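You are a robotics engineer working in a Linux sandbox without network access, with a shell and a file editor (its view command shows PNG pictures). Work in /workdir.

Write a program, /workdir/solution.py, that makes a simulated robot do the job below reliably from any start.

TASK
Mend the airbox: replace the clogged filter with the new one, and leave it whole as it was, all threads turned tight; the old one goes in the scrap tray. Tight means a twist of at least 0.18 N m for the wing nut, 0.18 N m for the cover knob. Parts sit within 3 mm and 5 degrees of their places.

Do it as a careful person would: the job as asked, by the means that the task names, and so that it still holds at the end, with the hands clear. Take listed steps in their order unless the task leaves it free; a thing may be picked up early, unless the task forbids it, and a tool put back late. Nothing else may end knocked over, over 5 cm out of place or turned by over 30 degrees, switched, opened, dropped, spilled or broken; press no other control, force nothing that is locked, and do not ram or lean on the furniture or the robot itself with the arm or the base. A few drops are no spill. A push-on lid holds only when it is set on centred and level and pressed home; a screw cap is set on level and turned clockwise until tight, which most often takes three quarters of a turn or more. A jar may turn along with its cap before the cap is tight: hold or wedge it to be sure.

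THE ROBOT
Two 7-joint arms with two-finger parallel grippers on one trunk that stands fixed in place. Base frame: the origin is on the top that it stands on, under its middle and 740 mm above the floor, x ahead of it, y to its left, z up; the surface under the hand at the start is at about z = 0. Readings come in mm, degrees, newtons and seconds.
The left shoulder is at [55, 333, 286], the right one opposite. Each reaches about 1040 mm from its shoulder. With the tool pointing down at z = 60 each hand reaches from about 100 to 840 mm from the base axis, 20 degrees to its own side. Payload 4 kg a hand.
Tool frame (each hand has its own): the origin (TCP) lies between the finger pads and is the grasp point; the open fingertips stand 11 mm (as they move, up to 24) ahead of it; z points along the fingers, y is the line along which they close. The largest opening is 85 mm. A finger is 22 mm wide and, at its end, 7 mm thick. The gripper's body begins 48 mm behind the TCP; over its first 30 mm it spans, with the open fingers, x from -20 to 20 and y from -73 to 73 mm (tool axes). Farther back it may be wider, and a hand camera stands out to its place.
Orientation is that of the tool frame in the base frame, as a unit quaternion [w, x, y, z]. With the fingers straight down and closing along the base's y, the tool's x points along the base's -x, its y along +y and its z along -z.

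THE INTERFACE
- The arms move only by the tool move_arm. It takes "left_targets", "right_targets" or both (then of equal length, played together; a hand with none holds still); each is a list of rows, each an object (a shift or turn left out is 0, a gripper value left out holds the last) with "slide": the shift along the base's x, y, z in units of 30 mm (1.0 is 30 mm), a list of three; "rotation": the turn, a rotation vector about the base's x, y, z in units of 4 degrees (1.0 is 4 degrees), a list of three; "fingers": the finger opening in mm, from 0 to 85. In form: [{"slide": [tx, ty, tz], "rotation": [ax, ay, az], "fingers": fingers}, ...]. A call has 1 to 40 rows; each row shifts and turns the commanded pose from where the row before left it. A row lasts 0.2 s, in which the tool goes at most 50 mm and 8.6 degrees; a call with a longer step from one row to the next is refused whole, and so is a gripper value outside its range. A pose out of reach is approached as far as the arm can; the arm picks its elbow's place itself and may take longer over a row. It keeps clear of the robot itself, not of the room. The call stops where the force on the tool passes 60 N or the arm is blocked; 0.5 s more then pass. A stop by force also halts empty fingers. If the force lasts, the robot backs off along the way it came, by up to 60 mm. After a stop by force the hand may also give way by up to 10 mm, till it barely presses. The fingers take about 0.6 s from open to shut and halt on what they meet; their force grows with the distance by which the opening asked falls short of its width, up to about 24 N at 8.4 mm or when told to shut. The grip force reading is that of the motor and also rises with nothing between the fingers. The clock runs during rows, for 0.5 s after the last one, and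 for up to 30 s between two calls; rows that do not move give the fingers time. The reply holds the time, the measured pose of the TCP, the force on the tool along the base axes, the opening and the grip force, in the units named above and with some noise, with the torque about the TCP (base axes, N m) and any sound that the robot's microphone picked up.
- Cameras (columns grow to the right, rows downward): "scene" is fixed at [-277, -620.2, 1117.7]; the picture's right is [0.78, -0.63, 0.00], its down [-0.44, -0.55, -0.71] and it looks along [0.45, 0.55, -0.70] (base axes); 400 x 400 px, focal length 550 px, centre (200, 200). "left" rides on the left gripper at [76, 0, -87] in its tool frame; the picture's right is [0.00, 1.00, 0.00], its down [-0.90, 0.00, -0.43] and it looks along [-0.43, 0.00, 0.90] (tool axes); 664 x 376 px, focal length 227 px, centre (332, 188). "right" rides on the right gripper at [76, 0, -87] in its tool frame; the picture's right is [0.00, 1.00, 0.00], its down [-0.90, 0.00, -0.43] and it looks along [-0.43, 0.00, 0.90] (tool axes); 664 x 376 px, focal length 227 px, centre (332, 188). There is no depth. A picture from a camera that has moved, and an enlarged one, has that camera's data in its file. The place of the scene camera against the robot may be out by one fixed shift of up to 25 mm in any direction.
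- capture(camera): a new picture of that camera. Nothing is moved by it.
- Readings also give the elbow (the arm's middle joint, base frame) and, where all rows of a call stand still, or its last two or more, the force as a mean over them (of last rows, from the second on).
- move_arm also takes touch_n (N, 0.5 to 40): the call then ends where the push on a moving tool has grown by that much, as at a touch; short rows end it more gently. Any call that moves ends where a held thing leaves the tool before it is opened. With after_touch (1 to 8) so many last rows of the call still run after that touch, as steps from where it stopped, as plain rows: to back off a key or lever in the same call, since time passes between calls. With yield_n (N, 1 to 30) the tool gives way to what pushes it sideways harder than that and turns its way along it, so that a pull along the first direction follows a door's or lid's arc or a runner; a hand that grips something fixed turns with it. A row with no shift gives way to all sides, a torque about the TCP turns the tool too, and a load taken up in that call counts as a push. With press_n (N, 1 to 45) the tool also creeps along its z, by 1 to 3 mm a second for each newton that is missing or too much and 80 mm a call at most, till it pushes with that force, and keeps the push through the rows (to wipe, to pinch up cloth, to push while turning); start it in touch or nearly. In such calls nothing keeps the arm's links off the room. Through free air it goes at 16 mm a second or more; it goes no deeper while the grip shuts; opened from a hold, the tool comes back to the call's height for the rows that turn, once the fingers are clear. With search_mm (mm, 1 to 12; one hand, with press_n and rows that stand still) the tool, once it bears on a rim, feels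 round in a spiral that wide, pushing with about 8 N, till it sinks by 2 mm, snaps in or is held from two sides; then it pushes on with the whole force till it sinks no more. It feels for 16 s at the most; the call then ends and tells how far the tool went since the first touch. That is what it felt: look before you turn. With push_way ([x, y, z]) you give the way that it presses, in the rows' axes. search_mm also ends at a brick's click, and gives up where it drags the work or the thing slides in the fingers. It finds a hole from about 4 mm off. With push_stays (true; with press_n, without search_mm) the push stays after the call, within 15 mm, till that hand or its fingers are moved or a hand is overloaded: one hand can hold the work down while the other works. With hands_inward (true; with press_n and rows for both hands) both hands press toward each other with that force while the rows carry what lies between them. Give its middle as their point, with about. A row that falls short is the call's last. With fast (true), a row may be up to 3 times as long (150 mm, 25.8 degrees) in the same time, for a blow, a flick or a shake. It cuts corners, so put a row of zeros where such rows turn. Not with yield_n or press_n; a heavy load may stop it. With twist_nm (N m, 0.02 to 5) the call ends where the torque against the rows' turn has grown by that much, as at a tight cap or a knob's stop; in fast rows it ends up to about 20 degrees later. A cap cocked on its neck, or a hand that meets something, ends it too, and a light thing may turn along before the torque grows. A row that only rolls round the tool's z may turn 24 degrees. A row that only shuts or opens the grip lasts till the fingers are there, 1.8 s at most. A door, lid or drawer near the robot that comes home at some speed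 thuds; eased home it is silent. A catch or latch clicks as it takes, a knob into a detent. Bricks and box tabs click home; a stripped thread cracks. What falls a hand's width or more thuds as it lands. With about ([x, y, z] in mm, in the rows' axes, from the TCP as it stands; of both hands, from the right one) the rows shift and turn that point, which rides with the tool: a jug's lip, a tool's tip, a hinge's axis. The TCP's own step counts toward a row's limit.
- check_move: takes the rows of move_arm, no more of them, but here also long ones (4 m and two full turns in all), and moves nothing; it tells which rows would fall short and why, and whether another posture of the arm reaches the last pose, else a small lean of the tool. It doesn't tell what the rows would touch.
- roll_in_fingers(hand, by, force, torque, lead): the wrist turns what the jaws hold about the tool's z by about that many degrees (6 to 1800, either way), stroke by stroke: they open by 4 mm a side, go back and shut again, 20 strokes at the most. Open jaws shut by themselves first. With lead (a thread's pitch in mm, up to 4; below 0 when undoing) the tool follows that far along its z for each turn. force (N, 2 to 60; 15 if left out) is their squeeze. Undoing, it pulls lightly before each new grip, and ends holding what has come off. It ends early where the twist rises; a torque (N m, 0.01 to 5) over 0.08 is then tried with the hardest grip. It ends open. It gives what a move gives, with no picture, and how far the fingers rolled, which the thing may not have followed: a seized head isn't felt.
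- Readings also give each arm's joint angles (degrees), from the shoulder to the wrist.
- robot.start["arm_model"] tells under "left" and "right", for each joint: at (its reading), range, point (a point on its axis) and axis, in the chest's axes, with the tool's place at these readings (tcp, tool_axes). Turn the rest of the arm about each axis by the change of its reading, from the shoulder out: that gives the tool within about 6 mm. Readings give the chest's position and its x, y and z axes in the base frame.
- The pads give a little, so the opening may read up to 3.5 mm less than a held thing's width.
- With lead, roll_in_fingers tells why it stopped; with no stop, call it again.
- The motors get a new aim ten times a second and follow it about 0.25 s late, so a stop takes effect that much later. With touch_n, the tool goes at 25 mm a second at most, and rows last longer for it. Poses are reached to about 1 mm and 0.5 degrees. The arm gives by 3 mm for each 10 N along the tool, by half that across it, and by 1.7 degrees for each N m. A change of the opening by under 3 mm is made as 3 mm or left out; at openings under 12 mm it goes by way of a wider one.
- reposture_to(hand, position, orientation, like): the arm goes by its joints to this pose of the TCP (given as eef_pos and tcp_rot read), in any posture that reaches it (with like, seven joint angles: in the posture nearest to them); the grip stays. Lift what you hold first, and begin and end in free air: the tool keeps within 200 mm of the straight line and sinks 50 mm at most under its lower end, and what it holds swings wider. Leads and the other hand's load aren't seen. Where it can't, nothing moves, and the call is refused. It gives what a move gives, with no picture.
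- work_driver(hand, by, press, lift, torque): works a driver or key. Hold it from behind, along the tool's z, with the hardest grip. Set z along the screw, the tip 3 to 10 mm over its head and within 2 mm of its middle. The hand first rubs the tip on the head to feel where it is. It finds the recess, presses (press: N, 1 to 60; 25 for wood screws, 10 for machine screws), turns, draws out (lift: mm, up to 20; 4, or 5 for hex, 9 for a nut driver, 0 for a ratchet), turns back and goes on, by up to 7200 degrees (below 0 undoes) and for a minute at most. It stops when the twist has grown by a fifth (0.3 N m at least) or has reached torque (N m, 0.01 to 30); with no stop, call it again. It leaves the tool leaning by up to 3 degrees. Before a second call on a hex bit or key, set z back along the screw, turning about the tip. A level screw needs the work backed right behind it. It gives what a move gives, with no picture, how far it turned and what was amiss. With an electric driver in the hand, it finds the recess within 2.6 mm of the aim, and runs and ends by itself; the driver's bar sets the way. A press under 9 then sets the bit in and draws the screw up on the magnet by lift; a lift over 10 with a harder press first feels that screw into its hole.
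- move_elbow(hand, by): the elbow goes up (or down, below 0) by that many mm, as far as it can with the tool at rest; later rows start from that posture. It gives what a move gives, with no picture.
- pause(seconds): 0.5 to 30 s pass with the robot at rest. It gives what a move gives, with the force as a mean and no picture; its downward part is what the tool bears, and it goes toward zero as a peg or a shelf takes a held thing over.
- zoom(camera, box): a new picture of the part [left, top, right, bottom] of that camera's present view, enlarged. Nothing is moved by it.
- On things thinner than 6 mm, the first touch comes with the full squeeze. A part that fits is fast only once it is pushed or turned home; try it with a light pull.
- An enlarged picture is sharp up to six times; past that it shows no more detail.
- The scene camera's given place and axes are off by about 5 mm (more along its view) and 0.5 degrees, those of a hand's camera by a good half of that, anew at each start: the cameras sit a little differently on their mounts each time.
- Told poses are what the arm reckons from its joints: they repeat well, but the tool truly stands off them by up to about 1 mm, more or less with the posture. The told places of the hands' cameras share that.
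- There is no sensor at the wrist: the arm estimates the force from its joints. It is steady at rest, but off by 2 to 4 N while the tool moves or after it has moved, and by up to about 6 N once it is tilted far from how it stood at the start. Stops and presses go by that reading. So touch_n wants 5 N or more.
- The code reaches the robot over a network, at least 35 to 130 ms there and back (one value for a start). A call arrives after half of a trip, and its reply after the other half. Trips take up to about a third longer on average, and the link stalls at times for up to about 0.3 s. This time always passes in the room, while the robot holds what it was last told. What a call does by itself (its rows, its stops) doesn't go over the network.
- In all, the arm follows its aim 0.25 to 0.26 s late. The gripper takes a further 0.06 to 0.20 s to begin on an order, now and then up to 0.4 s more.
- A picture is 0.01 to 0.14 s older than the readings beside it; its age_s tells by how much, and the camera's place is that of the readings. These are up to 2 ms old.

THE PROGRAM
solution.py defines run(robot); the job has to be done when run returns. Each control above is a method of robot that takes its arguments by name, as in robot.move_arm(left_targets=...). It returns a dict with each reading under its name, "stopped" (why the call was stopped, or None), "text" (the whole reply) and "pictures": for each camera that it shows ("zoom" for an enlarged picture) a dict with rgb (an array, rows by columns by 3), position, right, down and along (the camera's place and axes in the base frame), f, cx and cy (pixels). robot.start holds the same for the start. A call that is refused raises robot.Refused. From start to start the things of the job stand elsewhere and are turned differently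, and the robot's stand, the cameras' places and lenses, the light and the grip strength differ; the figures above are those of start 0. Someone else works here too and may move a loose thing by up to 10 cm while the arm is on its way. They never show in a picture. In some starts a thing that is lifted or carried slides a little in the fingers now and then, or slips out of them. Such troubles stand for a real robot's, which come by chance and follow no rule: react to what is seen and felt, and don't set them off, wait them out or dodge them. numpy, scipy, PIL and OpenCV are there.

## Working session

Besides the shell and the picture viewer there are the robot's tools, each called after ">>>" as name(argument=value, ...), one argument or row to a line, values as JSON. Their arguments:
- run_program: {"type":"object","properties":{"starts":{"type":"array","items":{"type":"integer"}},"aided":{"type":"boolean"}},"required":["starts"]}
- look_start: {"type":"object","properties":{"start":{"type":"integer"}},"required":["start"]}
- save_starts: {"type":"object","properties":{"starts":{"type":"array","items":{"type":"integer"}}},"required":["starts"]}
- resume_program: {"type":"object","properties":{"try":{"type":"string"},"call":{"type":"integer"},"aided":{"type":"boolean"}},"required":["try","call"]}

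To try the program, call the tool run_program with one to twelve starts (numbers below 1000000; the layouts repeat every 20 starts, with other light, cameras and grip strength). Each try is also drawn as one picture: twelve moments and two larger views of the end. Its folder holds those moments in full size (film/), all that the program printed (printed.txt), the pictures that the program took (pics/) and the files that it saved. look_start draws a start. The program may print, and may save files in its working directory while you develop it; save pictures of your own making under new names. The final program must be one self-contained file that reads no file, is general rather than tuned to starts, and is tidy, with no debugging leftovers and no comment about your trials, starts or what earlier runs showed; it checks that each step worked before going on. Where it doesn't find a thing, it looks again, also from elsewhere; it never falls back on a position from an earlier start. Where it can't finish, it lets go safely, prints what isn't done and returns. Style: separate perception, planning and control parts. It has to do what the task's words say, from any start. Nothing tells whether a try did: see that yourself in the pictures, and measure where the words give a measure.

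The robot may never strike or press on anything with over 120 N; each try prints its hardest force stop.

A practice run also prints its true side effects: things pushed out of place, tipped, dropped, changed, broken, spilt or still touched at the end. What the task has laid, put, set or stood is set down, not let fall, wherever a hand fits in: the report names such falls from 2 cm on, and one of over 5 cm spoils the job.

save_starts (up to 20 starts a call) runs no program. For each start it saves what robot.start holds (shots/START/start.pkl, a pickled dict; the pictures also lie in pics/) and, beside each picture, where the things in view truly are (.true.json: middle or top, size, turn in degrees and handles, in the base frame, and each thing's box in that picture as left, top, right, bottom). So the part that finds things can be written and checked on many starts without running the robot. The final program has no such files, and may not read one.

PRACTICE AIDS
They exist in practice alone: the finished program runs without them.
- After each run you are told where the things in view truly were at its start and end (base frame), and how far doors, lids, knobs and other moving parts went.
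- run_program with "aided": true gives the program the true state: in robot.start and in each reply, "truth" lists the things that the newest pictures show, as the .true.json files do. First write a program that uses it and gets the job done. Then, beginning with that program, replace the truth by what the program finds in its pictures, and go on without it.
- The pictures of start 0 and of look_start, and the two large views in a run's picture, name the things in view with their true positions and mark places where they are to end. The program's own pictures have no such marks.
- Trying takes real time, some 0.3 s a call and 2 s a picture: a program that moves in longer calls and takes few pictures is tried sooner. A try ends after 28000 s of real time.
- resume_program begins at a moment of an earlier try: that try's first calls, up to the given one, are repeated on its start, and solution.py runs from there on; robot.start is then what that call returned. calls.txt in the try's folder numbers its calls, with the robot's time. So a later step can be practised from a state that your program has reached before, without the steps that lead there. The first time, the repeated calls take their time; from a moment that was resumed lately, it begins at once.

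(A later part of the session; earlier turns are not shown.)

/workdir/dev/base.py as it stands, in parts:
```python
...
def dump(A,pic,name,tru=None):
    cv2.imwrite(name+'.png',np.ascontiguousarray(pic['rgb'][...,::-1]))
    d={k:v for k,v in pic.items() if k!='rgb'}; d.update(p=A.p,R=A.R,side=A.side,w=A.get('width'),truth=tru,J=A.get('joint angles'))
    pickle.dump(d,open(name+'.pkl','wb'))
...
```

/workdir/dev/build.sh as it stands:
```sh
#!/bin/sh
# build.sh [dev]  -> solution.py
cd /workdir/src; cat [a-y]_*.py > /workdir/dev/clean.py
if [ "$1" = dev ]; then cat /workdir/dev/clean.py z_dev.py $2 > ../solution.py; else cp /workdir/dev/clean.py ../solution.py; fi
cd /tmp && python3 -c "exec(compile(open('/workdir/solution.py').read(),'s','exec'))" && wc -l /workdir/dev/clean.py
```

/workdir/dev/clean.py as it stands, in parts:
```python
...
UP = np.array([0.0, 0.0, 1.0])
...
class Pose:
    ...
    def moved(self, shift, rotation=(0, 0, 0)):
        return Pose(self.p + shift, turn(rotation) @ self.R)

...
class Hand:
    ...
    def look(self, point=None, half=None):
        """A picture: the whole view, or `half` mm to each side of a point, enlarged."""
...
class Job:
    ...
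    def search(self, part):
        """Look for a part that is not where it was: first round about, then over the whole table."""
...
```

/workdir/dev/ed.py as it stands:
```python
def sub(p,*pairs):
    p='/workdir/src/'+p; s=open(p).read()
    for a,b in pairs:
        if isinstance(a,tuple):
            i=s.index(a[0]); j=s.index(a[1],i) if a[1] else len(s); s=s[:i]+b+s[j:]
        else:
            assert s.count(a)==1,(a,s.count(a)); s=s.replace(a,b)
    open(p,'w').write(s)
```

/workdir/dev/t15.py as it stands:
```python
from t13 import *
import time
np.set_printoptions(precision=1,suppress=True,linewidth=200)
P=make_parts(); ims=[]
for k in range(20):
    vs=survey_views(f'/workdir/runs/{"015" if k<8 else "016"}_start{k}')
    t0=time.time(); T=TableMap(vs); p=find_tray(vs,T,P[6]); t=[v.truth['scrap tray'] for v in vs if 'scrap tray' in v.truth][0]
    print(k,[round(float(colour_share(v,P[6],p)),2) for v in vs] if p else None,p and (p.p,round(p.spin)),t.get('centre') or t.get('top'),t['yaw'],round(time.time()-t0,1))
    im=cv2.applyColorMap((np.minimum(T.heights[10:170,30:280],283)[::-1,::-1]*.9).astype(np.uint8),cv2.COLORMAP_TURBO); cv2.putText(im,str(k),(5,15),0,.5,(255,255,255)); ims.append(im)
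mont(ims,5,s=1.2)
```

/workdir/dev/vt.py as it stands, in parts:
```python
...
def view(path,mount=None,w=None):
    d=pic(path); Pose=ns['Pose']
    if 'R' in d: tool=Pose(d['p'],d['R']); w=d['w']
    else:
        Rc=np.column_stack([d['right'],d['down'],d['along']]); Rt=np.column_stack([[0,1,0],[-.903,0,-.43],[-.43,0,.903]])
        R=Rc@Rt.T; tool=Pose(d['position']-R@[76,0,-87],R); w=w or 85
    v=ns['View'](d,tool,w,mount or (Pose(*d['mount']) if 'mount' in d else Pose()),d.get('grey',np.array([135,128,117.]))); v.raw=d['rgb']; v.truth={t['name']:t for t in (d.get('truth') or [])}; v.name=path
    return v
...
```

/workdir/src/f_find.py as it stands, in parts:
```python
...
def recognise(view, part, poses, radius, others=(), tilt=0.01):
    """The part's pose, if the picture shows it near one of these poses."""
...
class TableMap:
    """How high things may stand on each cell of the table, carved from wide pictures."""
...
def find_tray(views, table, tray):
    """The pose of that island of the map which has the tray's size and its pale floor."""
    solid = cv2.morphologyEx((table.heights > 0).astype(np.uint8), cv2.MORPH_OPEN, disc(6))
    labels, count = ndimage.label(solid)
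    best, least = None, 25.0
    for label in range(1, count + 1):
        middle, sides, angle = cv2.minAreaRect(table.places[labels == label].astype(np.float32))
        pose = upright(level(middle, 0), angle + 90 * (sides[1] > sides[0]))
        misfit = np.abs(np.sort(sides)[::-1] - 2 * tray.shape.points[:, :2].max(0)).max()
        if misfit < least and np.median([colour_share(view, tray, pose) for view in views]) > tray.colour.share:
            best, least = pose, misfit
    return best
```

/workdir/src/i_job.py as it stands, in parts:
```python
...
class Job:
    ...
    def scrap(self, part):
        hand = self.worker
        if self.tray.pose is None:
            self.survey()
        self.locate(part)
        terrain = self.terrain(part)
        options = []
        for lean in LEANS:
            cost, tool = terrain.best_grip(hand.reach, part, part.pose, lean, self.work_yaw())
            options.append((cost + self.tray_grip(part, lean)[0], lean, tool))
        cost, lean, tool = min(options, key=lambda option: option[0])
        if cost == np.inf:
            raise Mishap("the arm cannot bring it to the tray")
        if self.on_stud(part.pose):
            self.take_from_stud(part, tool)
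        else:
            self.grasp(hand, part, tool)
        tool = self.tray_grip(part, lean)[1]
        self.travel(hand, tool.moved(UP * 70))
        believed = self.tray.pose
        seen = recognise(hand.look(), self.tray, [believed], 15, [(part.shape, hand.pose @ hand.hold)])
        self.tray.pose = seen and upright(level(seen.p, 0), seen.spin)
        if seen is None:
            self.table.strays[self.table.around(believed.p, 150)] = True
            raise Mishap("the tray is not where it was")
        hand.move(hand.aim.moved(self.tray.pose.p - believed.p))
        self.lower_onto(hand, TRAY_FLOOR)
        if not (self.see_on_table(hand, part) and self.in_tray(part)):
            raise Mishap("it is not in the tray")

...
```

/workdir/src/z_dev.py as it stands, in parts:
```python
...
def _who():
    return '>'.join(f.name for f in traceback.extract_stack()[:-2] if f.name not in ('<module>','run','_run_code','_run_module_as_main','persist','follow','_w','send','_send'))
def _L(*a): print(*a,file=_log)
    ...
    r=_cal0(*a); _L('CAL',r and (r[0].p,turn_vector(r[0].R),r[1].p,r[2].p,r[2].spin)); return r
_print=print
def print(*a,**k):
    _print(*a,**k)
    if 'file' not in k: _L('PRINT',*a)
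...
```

View /workdir/dev/v.png

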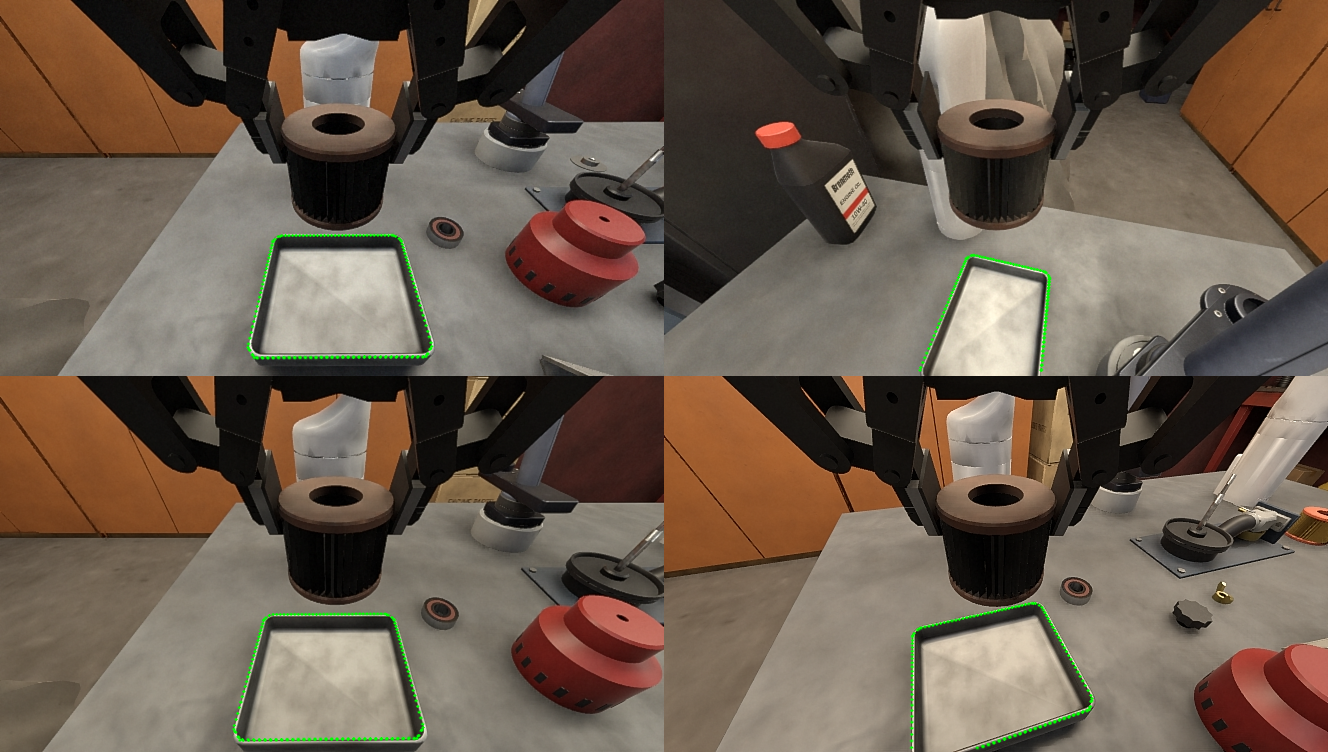

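```bash
cd /workdir/dev; python3 - <<'E'
from ed import sub
sub('f_find.py',("best, least = None, 25.0","best, least = None, 35.0"),
("misfit = np.abs(np.sort(sides)[::-1] - 2 * tray.shape.points[:, :2].max(0)).max()","misfit = np.abs(np.sort(sides)[::-1] - 2 * tray.shape.points[:, :2].max(0) - 15).max()"))
sub('i_job.py',("        seen = recognise(hand.look(), self.tray, [believed], 15, [(part.shape, hand.pose @ hand.hold)])","        poses = [believed.moved(0, UP * spin) for spin in (-6, -3, 0, 3, 6)]\n        seen = recognise(hand.look(), self.tray, poses, 28, [(part.shape, hand.pose @ hand.hold)])"))
sub('z_dev.py',("_print=print\n",'''_no0=TableMap.notice
def _notice(self,view,cells,known,load=()):
    _no0(self,view,cells,known,load); s=self.strays&cells
    pickle.dump(dict(cells=cells,known=known.astype(np.int16),load=load),open('n%03d.pkl'%view.id,'wb'))
    _L('   v%03d'%view.id,'NOTICE',_who(),s.sum(),self.places[s].mean(0) if s.any() else '')
TableMap.notice=_notice
_print=print
'''))
E
./build.sh dev; python3 t15.py | cut -c1-100 | awk '{printf "%s;  ", $0} END {print ""}' | sed 's/array//g; s/  */ /g' | cut -c1-2200
```

```text
1517 /workdir/dev/clean.py
0 [0.66, 0.68, 0.77, 0.76] (([ 370., -235., 0.]), 90) [370.0, -230.0, 4.0] -90.0 0.2; 1 [0.8, 0.76, 0.76, 0.86] (([ 272.5, -325. , 0. ]), 90) [270.0, -330.0, 4.0] -90.0 0.2; 2 [1.0, 0.64, 0.74, 0.8] (([ 322.5, -435. , 0. ]), 90) [320.0, -430.0, 15.0] -90.0 0.2; 3 [0.71, 0.73, 0.79, 0.83] (([ 325. , -282.5, 0. ]), 90) [320.0, -280.0, 4.0] -90.0 0.2; 4 [0.68, 0.76, 0.85, 0.82] (([ 322.5, -235. , 0. ]), 90) [320.0, -230.0, 4.0] -90.0 0.2; 5 [0.69, 0.7, 0.77, 0.79] (([ 372.5, -230. , 0. ]), 90) [370.0, -230.0, 4.0] -90.0 0.2; 6 [0.66, 0.8, 0.6, 0.73] (([ 96.3, -146.3, 0. ]), 45) [99.0, -141.0, 4.0] -135.0 0.2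; 7 [1.0, 0.71, 0.72, 0.83] (([ 325., -435., 0.]), 90) [320.0, -430.0, 4.0] -90.0 0.2; 8 [1.0, 0.71, 0.72, 0.86] (([ 322.5, -432.5, 0. ]), 90) [320.0, -430.0, 4.0] -90.0 0.2; 9 [0.84, 0.73, 0.77, 0.83] (([ 322.5, -382.5, 0. ]), 90) [320.0, -380.0, 15.0] -90.0 0.2; 10 [0.83, 0.72, 0.74, 0.82] (([ 270. , -332.5, 0. ]), 90) [270.0, -330.0, 15.0] -90.0 0.2; 11 [0.69, 0.71, 0.78, 0.79] (([ 372.5, -225. , 0. ]), 90) [370.0, -230.0, 15.0] -90.0 0.2; 12 [0.68, 0.79, 0.8, 0.8] (([ 377.5, -227.5, 0. ]), 90) [370.0, -230.0, 15.0] -90.0 0.2; 13 [0.7, 0.79, 0.79, 0.8] (([ 372.5, -225. , 0. ]), 90) [370.0, -230.0, 15.0] -90.0 0.2; 14 [0.73, 0.69, 0.69, 0.78] (([ 325. , -382.5, 0. ]), 90) [320.0, -380.0, 4.0] -90.0 0.2; 15 [0.86, 0.74, 0.79, 0.84] (([ 320. , -332.5, 0. ]), 90) [320.0, -330.0, 15.0] -90.0 0.2; 16 [0.7, 0.75, 0.75, 0.8] (([ 267.5, -382.5, 0. ]), 90) [270.0, -380.0, 15.0] -90.0 0.2; 17 [0.61, 0.77, 0.55, 0.76] (([ 97.5, -150. , 0. ]), 45) [99.0, -141.0, 15.0] -135.0 0.2; 18 [0.78, 0.74, 0.65, 0.78] (([ 270., -330., 0.]), 90) [270.0, -330.0, 4.0] -90.0 0.2; 19 [0.76, 0.78, 0.81, 0.83] (([ 322.6, -282.6, 0. ]), 87) [320.0, -280.0, 15.0] -90.0 0.2; 
```

>>> run_program(
  starts=[13,18,17,9],
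  aided=true,
)

```text
start 13: the program ran to its end; ended at 4190 s after 4188 calls; force stops 0; side effects: none; picture: runs/017_start13/film.png
truly, at the start (base frame, mm): new filter middle [357.0, 177.0, 25.0], turned -155.0 degrees; airbox cover middle [250.0, 150.0, 80.0], turned -90.0 degrees; cover knob middle [250.0, 150.0, 136.0], turned -90.0 degrees; scrap tray top [370.0, -230.0, 4.0], turned -90.0 degrees; leaflet middle [586.0, 350.0, 133.0], turned -111.0 degrees; ball bearing middle [290.0, -90.0, 7.0], turned -85.0 degrees; scrap tray middle [370.0, -230.0, 15.0], turned -90.0 degrees
truly, at the end (base frame, mm): new filter middle [250.0, 150.0, 61.0], turned -146.0 degrees; airbox cover middle [251.0, 150.0, 80.0], turned -91.0 degrees; cover knob middle [250.0, 150.0, 136.0], turned 165.0 degrees; clogged filter middle [374.0, -232.0, 29.0], turned -165.0 degrees; scrap tray top [370.0, -230.0, 4.0], turned -90.0 degrees; scrap tray middle [370.0, -230.0, 15.0], turned -90.0 degrees
The wing nut holds 0.70 N m.
put on the cover knob: it does not get tight
put on the cover knob: it does not get tight
put on the cover knob: it does not get tight
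put on the cover knob: it does not get tight
put on the cover knob: it does not get tight
The cover knob holds 0.57 N m.
The airbox is mended.

start 18: the program ran to its end; ended at 1087 s after 695 calls; force stops 0; side effects: none; picture: runs/017_start18/film.png
truly, at the start (base frame, mm): new filter middle [203.0, 335.0, 25.0], turned -1.0 degrees; airbox cover middle [150.0, 50.0, 80.0], turned -90.0 degrees; cover knob middle [150.0, 50.0, 136.0], turned -90.0 degrees; scrap tray top [270.0, -330.0, 4.0], turned -90.0 degrees; leaflet middle [489.0, 15.0, 133.0], turned -82.0 degrees; ball bearing middle [190.0, -190.0, 7.0], turned -85.0 degrees
truly, at the end (base frame, mm): new filter middle [150.0, 50.0, 61.0], turned 46.0 degrees; filter retainer middle [150.0, 51.0, 92.0], turned -101.0 degrees; airbox cover middle [150.0, 50.0, 80.0], turned -90.0 degrees; wing nut middle [150.0, 50.0, 107.0], turned -31.0 degrees; cover knob middle [150.0, 50.0, 136.0], turned -115.0 degrees; clogged filter middle [269.0, -330.0, 29.0], turned 120.0 degrees; scrap tray top [270.0, -330.0, 4.0], turned -90.0 degrees; oil bottle middle [570.0, -430.0, 102.0], turned -80.0 degrees; scrap tray middle [270.0, -330.0, 15.0], turned -90.0 degrees
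put on the retainer: it slipped out of the fingers
The wing nut holds 0.57 N m.
The cover knob holds 0.76 N m.
The airbox is mended.

start 17: the program ran to its end; ended at 1125 s after 750 calls; force stops 0; side effects: none; picture: runs/017_start17/film.png
truly, at the start (base frame, mm): new filter middle [491.0, 378.0, 25.0], turned -119.0 degrees; airbox cover middle [283.0, 212.0, 80.0], turned -135.0 degrees; cover knob middle [283.0, 212.0, 136.0], turned -135.0 degrees; scrap tray top [99.0, -141.0, 4.0], turned -135.0 degrees; leaflet middle [496.0, 39.0, 133.0], turned -151.0 degrees; ball bearing middle [141.0, 14.0, 7.0], turned -130.0 degrees; scrap tray middle [99.0, -141.0, 15.0], turned -135.0 degrees
truly, at the end (base frame, mm): new filter middle [283.0, 212.0, 61.0], turned -180.0 degrees; airbox cover middle [283.0, 213.0, 80.0], turned -135.0 degrees; wing nut middle [283.0, 212.0, 107.0], turned -55.0 degrees; cover knob middle [283.0, 212.0, 136.0], turned -135.0 degrees; clogged filter middle [99.0, -146.0, 29.0], turned 120.0 degrees; scrap tray top [99.0, -141.0, 4.0], turned -135.0 degrees; oil bottle middle [240.0, -424.0, 102.0], turned -125.0 degrees
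put on the new filter: it slipped out of the fingers
The wing nut holds 0.83 N m.
The cover knob holds 0.87 N m.
The airbox is mended.

start 9: the program ran to its end; ended at 534 s after 342 calls; force stops 3, the hardest at 68 N; side effects: none; picture: runs/017_start9/film.png
truly, at the start (base frame, mm): new filter middle [224.0, 262.0, 25.0], turned -89.0 degrees; airbox cover middle [200.0, 0.0, 80.0], turned -90.0 degrees; cover knob middle [200.0, 0.0, 136.0], turned -90.0 degrees; scrap tray top [320.0, -380.0, 4.0], turned -90.0 degrees; leaflet middle [491.0, 137.0, 133.0], turned -95.0 degrees; ball bearing middle [240.0, -240.0, 7.0], turned -85.0 degrees; scrap tray middle [320.0, -380.0, 15.0], turned -90.0 degrees
truly, at the end (base frame, mm): new filter middle [224.0, 262.0, 25.0], turned -89.0 degrees; filter retainer middle [199.0, 0.0, 92.0], turned -90.0 degrees; airbox cover middle [401.0, -190.0, 44.0], turned -122.0 degrees; wing nut middle [375.0, 11.0, 10.0], turned 88.0 degrees; cover knob middle [320.0, -110.0, 12.0], turned -119.0 degrees; clogged filter middle [199.0, 0.0, 61.0], turned -90.0 degrees; scrap tray top [320.0, -380.0, 4.0], turned -90.0 degrees; scrap tray middle [320.0, -380.0, 15.0], turned -90.0 degrees; ball bearing middle [240.0, -240.0, 7.0], turned -85.0 degrees; oil bottle middle [620.0, -480.0, 102.0], turned -80.0 degrees
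take off the wing nut: it slipped out of the fingers
take off the wing nut: it was not found
take off the wing nut: it was not found
take off the wing nut: stopped in row 3 (left hand): the force on the tool passed its limit at 66 N (the readings are from after the stop)
take off the wing nut: stopped in row 3 (left hand): the force on the tool passed its limit at 64 N (the readings are from after the stop)
take off the wing nut: stopped in row 3 (left hand): the force on the tool passed its limit at 68 N (the readings are from after the stop)
Not done: take off the wing nut; take off the retainer; put the clogged filter in the scrap tray; put on the new filter; put on the retainer; put on the wing nut; put on the cover; put on the cover knob
```

```bash
cd /workdir/runs/017_start13; cat > /workdir/dev/tw.sh <<'E'
#!/bin/sh
# tw.sh log from count : compact tighten trace
grep "wind_tight\|on_axis\|PRINT" $1 | awk '/on_axis/{print "   seen", $0; next} /PRINT/{print; next} {match($0,/yaw [-0-9]+ w [0-9.]+/); a=substr($0,RSTART,RLENGTH); match($0,/Mz [-0-9.]+/); b=substr($0,RSTART,RLENGTH); s=($0~/asked/)?"*":""; r=($0~/release/)?" REL\n":" |"; printf "%s %s%s%s",a,b,s,r}' | sed 's/yaw //g; s/Mz //g; s/ *v[0-9]* on_axis [a-z_>]* //; s/tilt 0.0//; s/col .*//' | cut -c1-330
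E
chmod +x /workdir/dev/tw.sh; /workdir/dev/tw.sh log.txt | sed -n '22,75p'
```

```text
   seenwing nut met [0.63] [250.02 150.1  102.27]  spin 55 
   seenwing nut met [0.65] [250.02 150.1  102.45]  spin 54 
   seenwing nut met [0.61] [250.02 150.1  103.2 ]  spin 53 
   seenwing nut met [0.61] [250.01 150.11 103.54]  spin 52 
   seenwing nut met [0.66] [250.01 150.09 103.42]  spin 164 
   seenwing nut met [0.46] [250.02 150.1  102.82]  spin 164 
   seenwing nut met [0.65] [250.02 150.1  102.36]  spin 165 
   seenwing nut met [0.53] [250.02 150.1  101.72]  spin 165 
   seenwing nut met [0.63] [250.02 150.1  101.06]  spin 167 
   seenwing nut met [0.66] [250.02 150.1  100.34]  spin 167 
   seenwing nut met [0.47] [250.02 150.1   99.59]  spin 167 
   seenwing nut met [0.6] [250.02 150.1   99.05]  spin 169 
   seenwing nut met [0.62] [250.02 150.1   98.29]  spin 170 
   seenwing nut met [0.45] [250.02 150.1   98.08]  spin 170 
-118 w 15.1 -0.08 |170 w 15.1 -0.16 |170 w 46.1 -0.16 REL
   seenwing nut met [0.61] [250.02 150.1   97.19]  spin 171 
-116 w 14.8 -0.15 |172 w 14.8 -0.16 |172 w 46.1 -0.17 REL
   seenwing nut met [0.53] [250.02 150.1   96.71]  spin 171 
-50 w 13.9 -0.12* |-55 w 13.9 -0.13* |-56 w 13.9 -0.1* |-58 w 13.9 -0.08* |-60 w 13.9 -0.25* |-61 w 13.9 -0.2* |-62 w 13.9 -0.33* |-62 w 13.9 0.02* |-63 w 13.9 -0.22* |-64 w 13.9 -0.32* |-65 w 13.9 -0.16* |-66 w 13.9 -0.05* |-66 w 13.9 -0.02* |-67 w 13.9 -0.08* |-68 w 13.9 -0.02* |-69 w 13.9 -0.18* |-69 w 13.9 0.0* |-70 w 13.9 0
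   seenwing nut met [0.47] [250.   150.1   96.88]  spin 125 
-80 w 14.5 0.04* |-81 w 14.5 -0.14* |-81 w 14.5 0.06* |-82 w 14.5 0.12* |-82 w 14.5 0.07* |-82 w 14.5 0.21* |-83 w 14.5 0.17* |-83 w 14.5 0.05* |-84 w 14.5 0.36* |-87 w 15.7 0.79 |-88 w 46.4 0.09 REL
   seenwing nut met [0.65] [250.01 150.11  96.93]  spin 122 
PRINT The wing nut holds 0.70 N m.
   seencover knob met [0.57] [250.01 150.09 129.26]  spin 14 
   seencover knob met [0.63] [250.01 150.09 128.5 ]  spin 14 
   seencover knob met [0.49] [250.01 150.09 128.24]  spin 13 
   seencover knob met [0.63] [250.02 150.1  127.73]  spin 13 
   seencover knob met [0.63] [250.02 150.09 127.2 ]  spin 12 
   seencover knob met [0.52] [250.01 150.09 126.38]  spin 12 
   seencover knob met [0.6] [250.01 150.09 126.1 ]  spin 12 
   seencover knob met [0.59] [250.01 150.09 125.54]  spin 11 
   seencover knob met [0.64] [250.02 150.1  125.15]  spin 10 
   seencover knob met [0.62] [250.01 150.09 124.6 ]  spin 8 
-98 w 34.5 0.07* |156 w 34.5 -0.01 |153 w 34.5 0.01 |153 w 54.5 0.0 REL
   seencover knob met [0.52] [250.01 150.09 124.12]  spin 9 
-135 w 34.5 0.12 |153 w 34.8 0.27 |153 w 54.5 -0.05 REL
   seencover knob met [0.53] [250.01 150.09 124.05]  spin 9 
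-33 w 34.8 0.15* |-35 w 34.8 -0.59* |-36 w 34.5 -0.58* |-37 w 34.5 -0.32* |-38 w 34.5 -0.29* |-39 w 34.5 -0.39* |-39 w 34.5 -0.08* |-40 w 34.5 -0.25* |-41 w 34.5 -0.31* |-42 w 34.5 -0.18* |-42 w 34.8 -0.44* |-43 w 34.5 -0.49* |-44 w 34.5 -0.14* |-45 w 34.8 -0.35* |-45 w 34.8 -0.23* |-46 w 34.8 -0.38* |-46 w 34.8 -0.01* |-47 w 34
   seencover knob met [0.64] [250.   150.1  123.82]  spin 22 
-15 w 34.8 -0.3* |-16 w 34.8 -0.4* |-17 w 34.8 -0.02* |-17 w 34.8 -0.36* |-17 w 34.8 -0.02* |-18 w 35.1 -0.02* |-18 w 35.1 0.13* |-18 w 35.1 -0.07* |-19 w 35.1 -0.22* |-19 w 35.1 -0.14* |-19 w 35.1 -0.33* |-19 w 35.1 0.05* |-20 w 35.1 -0.05* |-20 w 35.1 -0.19* |-20 w 35.1 -0.05* |-21 w 35.1 -0.47* |-21 w 35.1 -0.21* |-21 w 35.1 
   seencover knob met [0.65] [250.01 150.08 123.64]  spin 21 
-16 w 34.5 -0.22* |-17 w 34.8 -0.56* |-17 w 34.8 -0.29* |-18 w 34.8 -0.15* |-18 w 34.8 -0.37* |-19 w 34.8 -0.05* |-19 w 34.8 0.04* |-19 w 34.8 -0.09* |-19 w 35.1 -0.29* |-19 w 35.1 0.02* |-19 w 35.1 0.12* |-20 w 35.1 -0.21* |-20 w 35.1 -0.04* |-20 w 35.1 -0.23* |-20 w 35.1 -0.33* |-20 w 35.1 0.02* |-21 w 35.1 -0.08* |-21 w 35.1 
   seencover knob met [0.43] [250.01 150.09 123.47]  spin 20 
-17 w 34.5 -0.19* |-18 w 34.8 -0.21* |-18 w 34.8 -0.35* |-19 w 34.8 -0.4* |-19 w 34.8 -0.45* |-19 w 34.8 -0.27* |-19 w 34.8 -0.27* |-20 w 34.8 0.0* |-20 w 34.8 -0.09* |-20 w 34.8 0.17* |-21 w 35.1 -0.07* |-21 w 35.1 -0.03* |-21 w 35.1 -0.02* |-21 w 35.1 0.06* |-21 w 35.1 -0.22* |-22 w 35.1 -0.08* |-22 w 35.1 -0.31* |-22 w 35.1 -
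   seencover knob met [0.69] [250.01 150.09 123.72]  spin 18 
-19 w 34.5 -0.57* |-19 w 34.8 -0.17* |-20 w 34.8 0.01* |-20 w 34.8 -0.36* |-20 w 34.8 -0.36* |-21 w 34.8 -0.28* |-21 w 34.8 -0.08* |-21 w 34.8 -0.21* |-22 w 34.8 -0.27* |-22 w 35.1 -0.1* |-22 w 35.1 -0.25* |-23 w 35.1 -0.04* |-23 w 35.1 -0.3* |-23 w 35.1 -0.02* |-23 w 35.1 0.1* |-23 w 35.1 -0.17* |-23 w 35.1 -0.08* |-24 w 35.1 -
   seencover knob met [0.4] [250.01 150.09 123.5 ]  spin 18 
-20 w 34.5 -0.47* |-20 w 34.5 -0.5* |-21 w 34.8 -0.22* |-21 w 34.8 -0.39* |-22 w 34.8 -0.18* |-22 w 34.8 -0.21* |-22 w 34.8 -0.17* |-23 w 34.8 -0.18* |-23 w 34.8 -0.1* |-23 w 34.8 -0.07* |-24 w 35.1 -0.06* |-24 w 35.1 -0.05* |-24 w 35.1 -0.36* |-25 w 35.1 -0.17* |-25 w 35.1 -0.34* |-25 w 35.1 -0.15* |-26 w 35.1 -0.37* |-26 w 35.
   seencover knob met [0.67] [250.01 150.09 123.52]  spin 16 
-21 w 34.5 -0.06* |-22 w 34.8 -0.44* |-22 w 34.8 -0.13* |-22 w 34.8 -0.08* |-23 w 34.8 -0.4* |-23 w 34.8 0.03* |-24 w 34.8 -0.33* |-24 w 35.1 -0.15* |-24 w 35.1 -0.17* |-24 w 35.1 -0.24* |-24 w 35.1 -0.01* |-25 w 35.1 -0.31* |-25 w 35.1 0.07* |-25 w 35.1 0.13* |-25 w 35.1 0.07* |-25 w 35.1 -0.11* |-26 w 35.1 0.05* |-26 w 35.1 -0
   seencover knob met [0.55] [250.01 150.09 123.6 ]  spin 15 
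-22 w 34.5 -0.25* |-23 w 34.8 -0.52* |-23 w 34.8 -0.25* |-24 w 34.8 -0.28* |-24 w 34.8 -0.32* |-25 w 34.8 -0.18* |-25 w 34.8 -0.11* |-25 w 35.1 -0.14* |-26 w 35.1 -0.04* |-26 w 35.1 -0.08* |-26 w 35.1 -0.15* |-27 w 35.1 -0.33* |-27 w 35.1 0.08* |-27 w 35.1 -0.13* |-28 w 35.1 0.0* |-28 w 35.1 0.06* |-28 w 35.7 -0.38* |-28 w 53.9 
   seencover knob met [0.42] [250.01 150.09 123.37]  spin 15 
-23 w 34.5 -0.37* |-23 w 34.5 -0.3* |-24 w 34.8 -0.31* |-24 w 34.8 -0.49* |-24 w 34.8 -0.22* |-25 w 34.8 -0.24* |-25 w 34.8 -0.14* |-25 w 34.8 -0.17* |-25 w 34.8 0.08* |-26 w 34.8 0.23* |-26 w 34.8 0.03* |-26 w 35.1 -0.11* |-26 w 35.1 -0.01* |-26 w 35.1 -0.14* |-27 w 35.1 0.0* |-28 w 35.1 -0.25* |-28 w 35.1 -0.07* |-28 w 35.1 -0
```

```bash
cd /workdir/runs/017_start9; cat > /workdir/dev/lg.sh <<'E'
#!/bin/sh
# lg.sh log pattern before after [nth]
n=$(grep -n "$2" $1 | sed -n "${5:-1}p" | cut -d: -f1); sed -n "$((n-$3)),$((n+$4))p" $1 | sed 's/ F \[/ F[/; s/ E \[[^]]*\]//; s/  */ /g; s/\. / /g; s/\.\]/]/g; s/take_off>\|put_on>//; s/ [0-9.]*s$//' | cut -c1-${W:-200}
E
chmod +x /workdir/dev/lg.sh; /workdir/dev/lg.sh log.txt "PRINT" 4 36
```

```text
#229 t366 r take_from_stud>lift_off_stud>rise 5 [199.6 0.3 146.3] yaw 56 w 14.8 F[-0.7 -0.2 -2.4] Mz -0.05 J [ 18 48 -81 115 52 67 115] 
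#230 t367 r take_from_stud>lift_off_stud>rise 3 [199.3 -0 172.6] yaw 56 w 14.8 F[-1 -0.6 -2.3] Mz 0.03 J [ 16 46 -84 113 49 70 117] 
#231 t368 r park>travel>rise 1 [199.3 -0 172.3] yaw 56 w 14.8 F[-1 -0.7 -2.3] Mz 0.04 J [ 16 46 -84 113 49 70 117] 
#232 t373 r park>travel>move 34 [262.8 -31.8 172.2] yaw -112 w 0.0 F[-1 -1.4 -1.8] Mz 0.04 J [ 25 22 -40 113 18 51 -7] heard: thud | stopped in row 22 (right hand): the held thing left the tool; the c
PRINT take off the wing nut: it slipped out of the fingers
#233 t374 r let_go>withdraw>fingers 3 [262.8 -31.6 172.3] yaw -112 w 46.3 F[-0.9 -1.4 -1.8] Mz 0.05 J [ 25 22 -40 113 18 51 -7] 
#234 t375 r let_go>withdraw>rise 2 [262.7 -31.5 200.5] yaw -112 w 46.3 F[-0.7 -0.3 -2.5] Mz -0.06 J [ 24 19 -41 110 15 56 -4] 
#235 t377 l let_go>withdraw>fingers 3 [280 559.9 420.2] yaw 180 w 85.3 F[-0.5 0 2.5] Mz 0.0 J [-39 0 8 85 -0 94 47] 
#236 t377 l let_go>withdraw>rise 1 [280 559.9 420.2] yaw 180 w 85.3 F[-0.5 0 2.4] Mz 0.0 J [-39 0 8 85 -0 94 47] 
#237 t379 r locate>travel>rest>fly>rise 4 [262.8 -32.3 370.3] yaw -112 w 85.3 F[-0.7 -0.7 -1.3] Mz 0.0 J [ 20 10 -43 87 7 86 5] 
#238 t382 r locate>travel>rest>fly>swing [359.8, -330.4, 419.9] J [-7.4, -1.7, -6.6, 87.5, -0.3, 94.2, 0.7] like [ 1 -1 0 87 0 94 -1] 
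#239 t386 l locate>travel>move 15 [263.5 -31.9 301.9] yaw 68 w 46.3 F[-1.3 0.8 -0.6] Mz 0.05 J [ 24 23 -52 88 18 78 34] 
#240 t388 l locate>travel>move 4 [264.2 -32.9 130.9] yaw 68 w 46.3 F[ 0 2 -0.6] Mz -0.04 J [ 31 35 -44 106 31 52 22] 
 v045 NOTICE locate>look_for_strays 0 
#242 t389 l locate>travel>move 1 [263.2 -32 129 ] yaw 68 w 46.3 F[-0.2 0.9 1.6] Mz -0.02 J [ 31 35 -44 106 31 51 22] 
#243 t390 l locate>travel>move 2 [263.1 -32.5 72.7] yaw 68 w 46.3 F[-1.2 0.8 1.7] Mz -0.09 J [ 35 40 -39 110 36 43 18] 
 v046 recognise locate>see_on_table wing nut met [0.14, 0.16, 0.12] NONE T [375.0, 11.0, 10.0] [0.0, 19.0] 88.0 0
#245 t393 l locate>search>travel>rest>fly>rise 7 [264 -31.6 370.6] yaw 68 w 85.3 F[0.3 0.4 0.6] Mz -0.15 J [ 25 21 -53 78 17 90 35] 
#246 t397 l locate>search>travel>rest>fly>swing [280.1, 560.0, 420.1] J [-46.3, 0.7, 0.2, 85.1, 0.0, 94.3, 46.6] like [-46 -0 0 86 0 94 46] 
#247 t402 r locate>search>travel>move 19 [262.4 -31.4 260.5] yaw -34 w 85.3 F[ 0.6 -2.1 -0.9] Mz -0.04 J [ 26 13 -37 103 9 66 81] 
 v048 recognise locate>search>spot wing nut met [0.33, 0.25, 0.4] [614.57 105.13 -1.02] tilt 0.0 spin 8 col 0.98 T [375.0, 11.0, 10.0] [0.0, 19.0] 88.0 0
#250 t404 r locate>travel>rest>fly>rise 3 [262.7 -32.1 370.3] yaw -34 w 85.3 F[ 0 0.4 -2.3] Mz 0.06 J [ 24 9 -37 87 5 86 84] 
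#251 t409 r locate>travel>rest>fly>swing [359.6, -330.0, 419.2] J [-4.6, -1.8, -4.2, 87.6, 0.0, 94.1, 0.4] like [ 1 -1 0 87 0 94 -1] 
#252 t412 l locate>travel>move 13 [614.7 104.6 300.5] yaw -172 w 46.3 F[0.2 0.2 0.5] Mz -0.05 J [ 16 44 -18 44 13 94 -36] 
#253 t414 l locate>travel>move 4 [614.3 105.6 126.4] yaw -172 w 46.3 F[-0.2 1.1 0.8] Mz -0.15 J [ 13 50 -18 66 15 67 -40] 
 v049 NOTICE locate>look_for_strays 0 
#255 t415 l locate>travel>rise 3 [614.3 104.9 242 ] yaw -172 w 46.3 F[0.5 0.9 1.4] Mz -0.05 J [ 14 44 -19 54 13 83 -37] 
#256 t416 l locate>travel>move 1 [614.6 104.6 241.5] yaw -172 w 46.3 F[-0.4 0 2.3] Mz -0.03 J [ 14 44 -18 54 13 83 -37] 
#257 t418 l locate>travel>move 4 [614.4 104.3 68.7] yaw -172 w 46.3 F[ 1.3 -0.4 0.9] Mz -0.05 J [ 14 54 -18 69 17 60 -41] 
 v050 recognise locate>see_on_table wing nut met [0.08, 0.08, 0.05] NONE T [375.0, 11.0, 10.0] [0.0, 19.0] 88.0 0
PRINT take off the wing nut: it was not found
#259 t420 r let_go>withdraw>fingers 3 [ 359.9 -329.8 420.2] yaw -180 w 85.3 F[-0.1 -0.7 -1.5] Mz 0.09 J [-4 -2 -4 87 0 94 0] 
#260 t420 r let_go>withdraw>rise 1 [ 359.9 -329.8 420.2] yaw -180 w 85.3 F[-0.1 -0.6 -1.4] Mz 0.09 J [-4 -2 -4 87 0 94 0] 
#261 t422 l let_go>withdraw>fingers 3 [614.5 104.5 69 ] yaw -172 w 54.3 F[ 1.4 -0.4 1.1] Mz -0.05 J [ 14 54 -18 69 17 60 -41] 
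#262 t425 l let_go>withdraw>rise 9 [613.7 104.7 198.8] yaw -172 w 54.3 F[-0.9 0.9 -0.1] Mz -0.01 J [ 14 46 -18 60 14 77 -38] 
#263 t426 l locate>travel>rise 1 [613.6 105.1 240.7] yaw -172 w 54.3 F[1 0.6 0.4] Mz -0.09 J [ 14 44 -20 54 14 83 -38] 
#264 t427 l locate>travel>move 1 [613.7 104.9 241.2] yaw -172 w 46.3 F[0.7 0.7 1.2] Mz -0.03 J [ 14 44 -20 54 14 83 -38] 
#265 t428 l locate>travel>move 3 [614.8 105 126.6] yaw -172 w 46.3 F[0.3 0.8 1.8] Mz -0.05 J [ 14 50 -18 66 15 66 -40] 
 v051 NOTICE locate>look_for_strays 0 
#267 t429 l locate>travel>rise 3 [614.3 105.1 242.5] yaw -172 w 46.3 F[-1.2 0.1 0.5] Mz -0.06 J [ 14 44 -18 54 13 83 -37] 
#268 t430 l locate>travel>move 1 [614.5 105.1 241.4] yaw -172 w 46.3 F[-1.4 1.9 1 ] Mz -0.03 J [ 14 44 -18 54 13 83 -37] 
```

```bash
cd /workdir/dev; cat > slips.py <<'E'
import sys,glob,re
for run in sorted(sum([glob.glob(f'/workdir/runs/{a}_start*') for a in sys.argv[1:]],[])):
    try: L=open(run+'/log.txt').read().split('\n')
    except: continue
    for i,l in enumerate(L):
        if l.startswith('PRINT') and 'slipped' in l:
            j=max(k for k in range(i) if L[k].startswith('#')); m=L[j]
            c=max(k for k in range(i) if L[k].startswith('#') and 'close>' in L[k])
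            t=lambda s:int(re.search(r' t(\d+)',s).group(1)); P=lambda s:[round(float(x)) for x in re.search(r'\[([^]]*)\]',s).group(1).split()]
            nxt=[x for x in L[i:i+60] if ' T [' in x]
            T=re.search(r' T (.*) [\d.]+s',nxt[0]).group(1).replace('.0','') if nxt else ''
            print(run.split('/')[-1].replace('_start','/'),l[6:].split(':')[0][:26],'|','>'.join(m.split()[3].split('>')[-3:]),'+%ds'%(t(m)-t(L[c])),P(L[c]),'->',P(m),T)
E
python3 slips.py 014 015 016 017; grep -h NOTICE ../runs/017*/log.txt | awk '$4>0' | cut -c1-110 | head -20; grep -h NOTICE ../runs/017*/log.txt | wc -l
```

```text
015/3 take off the retainer | take_off>take_from_stud>rise +3s [200, 100, 115] -> [200, 100, 174] [201, 100, 92] [86, 97] -84 0
015/5 put on the cover | put_on>take_from_table>rise +1s [160, -10, 92] -> [160, -7, 109] [166, 4, 44] [0, 88] -90 0
015/6 put on the new filter | slip_on>travel>rise +3s [360, -70, 51] -> [360, -70, 134] [361, -69, 25] [0, 50] -81 0
016/15 take off the wing nut | park>travel>move +15s [200, 50, 132] -> [320, 135, 196] [317, 130, 10] [0, 19] 166 0
016/16 put the clogged filter in  | scrap>travel>move +3s [479, -273, 50] -> [502, -217, 130] [488, -251, 25] [0, 50] 154 0
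016/18 clearing the right hand | park>travel>move +12s [151, 50, 114] -> [270, 270, 270] [150, 50, 61] [36, 86] -90 0
016/19 put the clogged filter in  | scrap>travel>rise +3s [483, -168, 50] -> [483, -168, 306] [449, -155, 25] [0, 50] 143 0
017/17 put on the new filter | slip_on>travel>move +8s [247, -139, 51] -> [282, 213, 198] [226, 80, 25] [0, 50] 121 0
017/18 put on the retainer | slip_on>feel_down>rise +14s [299, -149, 29] -> [151, 50, 278] [227, 159, 8] [0, 17] -101 6
017/9 take off the wing nut | park>travel>move +13s [200, 0, 131] -> [263, -32, 172] [375, 11, 10] [0, 19] 88 0
42
```

```bash
cd /workdir/runs; W=230 ../dev/lg.sh 017_start18/log.txt "slipped" 10 30 | grep -v "let_go"; W=200 ../dev/lg.sh 017_start17/log.txt "slipped" 5 0
```

```text
#333 t514 r take_from_table>grasp>close>fingers 3 [ 298.7 -149.4 29.1] yaw -45 w 24.1 F[-1.2 -0.2 1.1] Mz 0.11 J [ 21 34 -21 133 40 19 58] 
#334 t515 r take_from_table>rise 3 [ 298.5 -149.4 40.9] yaw -45 w 24.1 F[-0.6 -0.2 -1.4] Mz -0.06 J [ 18 32 -24 133 38 21 60] 
 v064 recognise slip_on>see_in_hand retainer met [0.6, 0.6, 0.6] [ 297.94 -149.43 11.52] tilt 0.7 spin -30 col 1.00 T [298.0, -149.0, 17.0] [12.0, 23.0] -120.0 0
 v064 on_level slip_on>see_in_hand retainer met [0.57] [ 297.76 -149.24 11.81] tilt 0.0 spin -30 col 1.00 T [298.0, -149.0, 17.0] [12.0, 23.0] -120.0 0
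#336 t519 r slip_on>travel>rise 15 [ 298.7 -149.5 362.5] yaw -45 w 24.1 F[-1 -0.1 -1.6] Mz 0.14 J [-12 -1 -47 97 -1 84 100] 
#337 t522 r slip_on>travel>move 12 [150.3 49.8 361.5] yaw -15 w 24.1 F[-1.1 -1.2 -1.5] Mz 0.17 J [ 33 20 -62 83 17 87 71] 
 v065 recognise slip_on>see_in_hand retainer met [0.68, 0.68, 0.68] [150.22 49.67 330.15] tilt 0.4 spin 0 col 0.99 T [150.0, 50.0, 336.0] [330.0, 341.0] -90.0 0
#339 t523 r slip_on>move 1 [150.6 49.4 361.8] yaw -15 w 24.1 F[-1.1 -1.2 -1.1] Mz 0.17 J [ 32 20 -62 83 17 87 71] 
#340 t523 r slip_on>move 1 [150.5 49.5 359.9] yaw -15 w 24.1 F[-0.7 -1.1 -0.5] Mz 0.13 J [ 32 20 -62 84 17 87 71] 
#341 t528 r slip_on>feel_down>rise 36 [150.9 49.9 278.5] yaw -15 w 0.0 F[-0.7 -1 0.3] Mz 0.01 J [ 33 23 -61 96 21 74 67] heard: thud, thud | stopped in row 21 (right hand): the held thing left the tool; the commanded pose is now t
PRINT put on the retainer: it slipped out of the fingers
#346 t533 r locate>travel>rise 2 [150.8 49.2 362.5] yaw -15 w 46.2 F[ 0 0.4 -1.7] Mz 0.04 J [ 32 20 -63 83 18 87 71] 
#347 t534 r locate>travel>move 1 [150 50 362.5] yaw -15 w 42.5 F[ 0 0.7 -1.5] Mz -0.03 J [ 32 20 -63 83 18 87 71] 
#348 t536 r locate>travel>move 5 [149.2 50.1 165.4] yaw -15 w 42.5 F[-0.6 0.5 -0.4] Mz 0.01 J [ 40 31 -53 108 30 56 59] 
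 v066 recognise locate>see_on_stud retainer met [0.26] NONE T [227.0, 159.0, 8.0] [0.0, 17.0] -101.0 6
#350 t538 r locate>search>travel>rest>fly>rise 5 [150 49.2 370.3] yaw -15 w 85.1 F[ 0.1 -1 -1.2] Mz 0.06 J [ 33 19 -62 82 17 89 71] 
#351 t542 r locate>search>travel>rest>fly>swing [359.9, -330.0, 419.9] J [-5.9, -1.7, -5.3, 87.5, -0.2, 94.2, 0.6] like [ 1 -2 0 88 0 94 -1] 
#352 t545 l locate>search>travel>move 13 [149.2 49.1 279.1] yaw -163 w 85.1 F[ 0.6 1.3 -1.9] Mz -0.16 J [-43 -39 -69 110 -36 87 -36] 
#353 t546 l locate>search>travel>move 1 [150.9 49.9 260.4] yaw -163 w 85.1 F[ 0.4 -0.7 -0.9] Mz -0.02 J [-43 -40 -71 113 -37 84 -35] 
 v068 recognise locate>search>spot retainer met [0.46] [222.88 156.79 -1.79] tilt 0.0 spin -0 col 1.00 T [227.0, 159.0, 8.0] [0.0, 17.0] -101.0 6
#356 t547 l locate>travel>rest>fly>rise 3 [149.8 49.8 370.2] yaw -163 w 85.1 F[-1 -0.6 -1 ] Mz -0.13 J [-40 -35 -62 96 -31 100 -41] 
#357 t552 l locate>travel>rest>fly>swing [280.3, 560.6, 420.2] J [-50.5, 0.7, -3.9, 85.1, -0.1, 94.1, 46.5] like [-46 -0 0 86 0 94 46] 
#358 t556 r locate>travel>move 14 [231.7 156.9 126.8] yaw 180 w 42.5 F[ 0.1 -0.4 -0.2] Mz -0.04 J [ 47 49 -22 74 -6 71 -61] 
 v069 NOTICE locate>look_for_strays 0 
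#360 t557 r locate>travel>move 1 [231.7 156.8 105.1] yaw 180 w 42.5 F[-0.6 0.3 -0.6] Mz 0.07 J [ 47 51 -22 75 -6 68 -60] 
#361 t558 r locate>travel>move 1 [231.9 157.1 69.3] yaw 180 w 42.5 F[0.6 0.1 0.6] Mz 0.19 J [ 47 54 -21 76 -5 64 -59] 
 v070 recognise locate>see_on_table retainer met [0.37] [227.58 158.45 2.55] tilt 0.0 spin -0 col 1.00 T [227.0, 159.0, 8.0] [0.0, 17.0] -101.0 6
 v070 on_level locate>see_on_table retainer met [0.32] [228.87 158.39 4 ] tilt 0.0 spin -0 col 1.00 T [227.0, 159.0, 8.0] [0.0, 17.0] -101.0 6
#363 t559 r take_from_table>grasp>travel>rise 1 [232.4 156.4 109.9] yaw 180 w 42.5 F[-0.2 0.3 -1.1] Mz -0.01 J [ 46 51 -23 75 -5 68 -61] 
#364 t565 r take_from_table>grasp>travel>move 26 [229.6 159.4 109.5] yaw -0 w 42.5 F[-1.3 0 0.2] Mz 0.03 J [ 41 53 -57 87 47 66 73] 
#365 t566 r take_from_table>grasp>travel>move 1 [229.1 159.4 74.8] yaw -0 w 42.5 F[-1.1 0.3 -0.6] Mz -0.05 J [ 42 56 -54 89 49 62 71] 
#366 t566 r take_from_table>grasp>move 1 [229.1 159 74.7] yaw -0 w 42.5 F[-1.1 0.2 -0.7] Mz -0.03 J [ 42 56 -54 89 49 62 71] 
#367 t569 r take_from_table>grasp>feel_down>rise 11 [229.5 158.7 32.4] yaw -0 w 42.5 F[-1.4 0.2 1.1] Mz 0.06 J [ 43 59 -51 90 52 57 69] 
#368 t570 r take_from_table>grasp>close>fingers 3 [229.6 158.8 32.6] yaw -0 w 23.7 F[-1.5 0 1.4] Mz 0.05 J [ 43 59 -51 90 52 57 69] 
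#369 t571 r take_from_table>rise 3 [229.3 158.2 44.9] yaw -0 w 23.7 F[-0.9 0.3 -2 ] Mz 0.1 J [ 43 58 -52 90 52 58 70] 
 v071 recognise slip_on>see_in_hand retainer met [0.63, 0.64, 0.63] [226.5 158.02 15.08] tilt 5.8 spin -0 col 1.00 T [227.0, 158.0, 21.0] [12.0, 29.0] -101.0 6
#371 t575 r slip_on>travel>rise 15 [229.2 158.3 373.2] yaw -0 w 23.7 F[-0.5 0 -2.2] Mz -0.05 J [ 45 40 -64 55 36 102 86] 
#313 t480 r take_from_table>grasp>close>fingers 3 [ 247.3 -138.8 51.3] yaw -45 w 58.0 F[-1 1.2 0.8] Mz 0.21 J [ 39 26 -8 138 12 16 77] 
#314 t481 r take_from_table>rise 3 [ 247.6 -138.8 63.6] yaw -45 w 58.0 F[-1.7 0.1 -0.7] Mz -0.06 J [ 38 24 -9 138 11 19 78] 
 v066 recognise slip_on>see_in_hand new filter met [0.47, 0.48, 0.31] [ 248.51 -140.11 10.87] tilt 0.8 spin -135 col 0.86 T [248.0, -140.0, 37.0] [12.0, 62.0] 108.0 0
#316 t484 r slip_on>travel>rise 7 [ 247.3 -138.6 198.1] yaw -45 w 58.0 F[-1.3 -0.5 0.4] Mz -0.07 J [ 30 4 -16 125 1 51 88] 
#317 t488 r slip_on>travel>move 18 [282 213 197.7] yaw -21 w 0.0 F[-1.4 -0.9 1.2] Mz -0.15 J [ 57 45 -23 63 15 75 81] heard: thud | stopped in row 18 (right hand): the held thing left the tool; the co
PRINT put on the new filter: it slipped out of the fingers
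```

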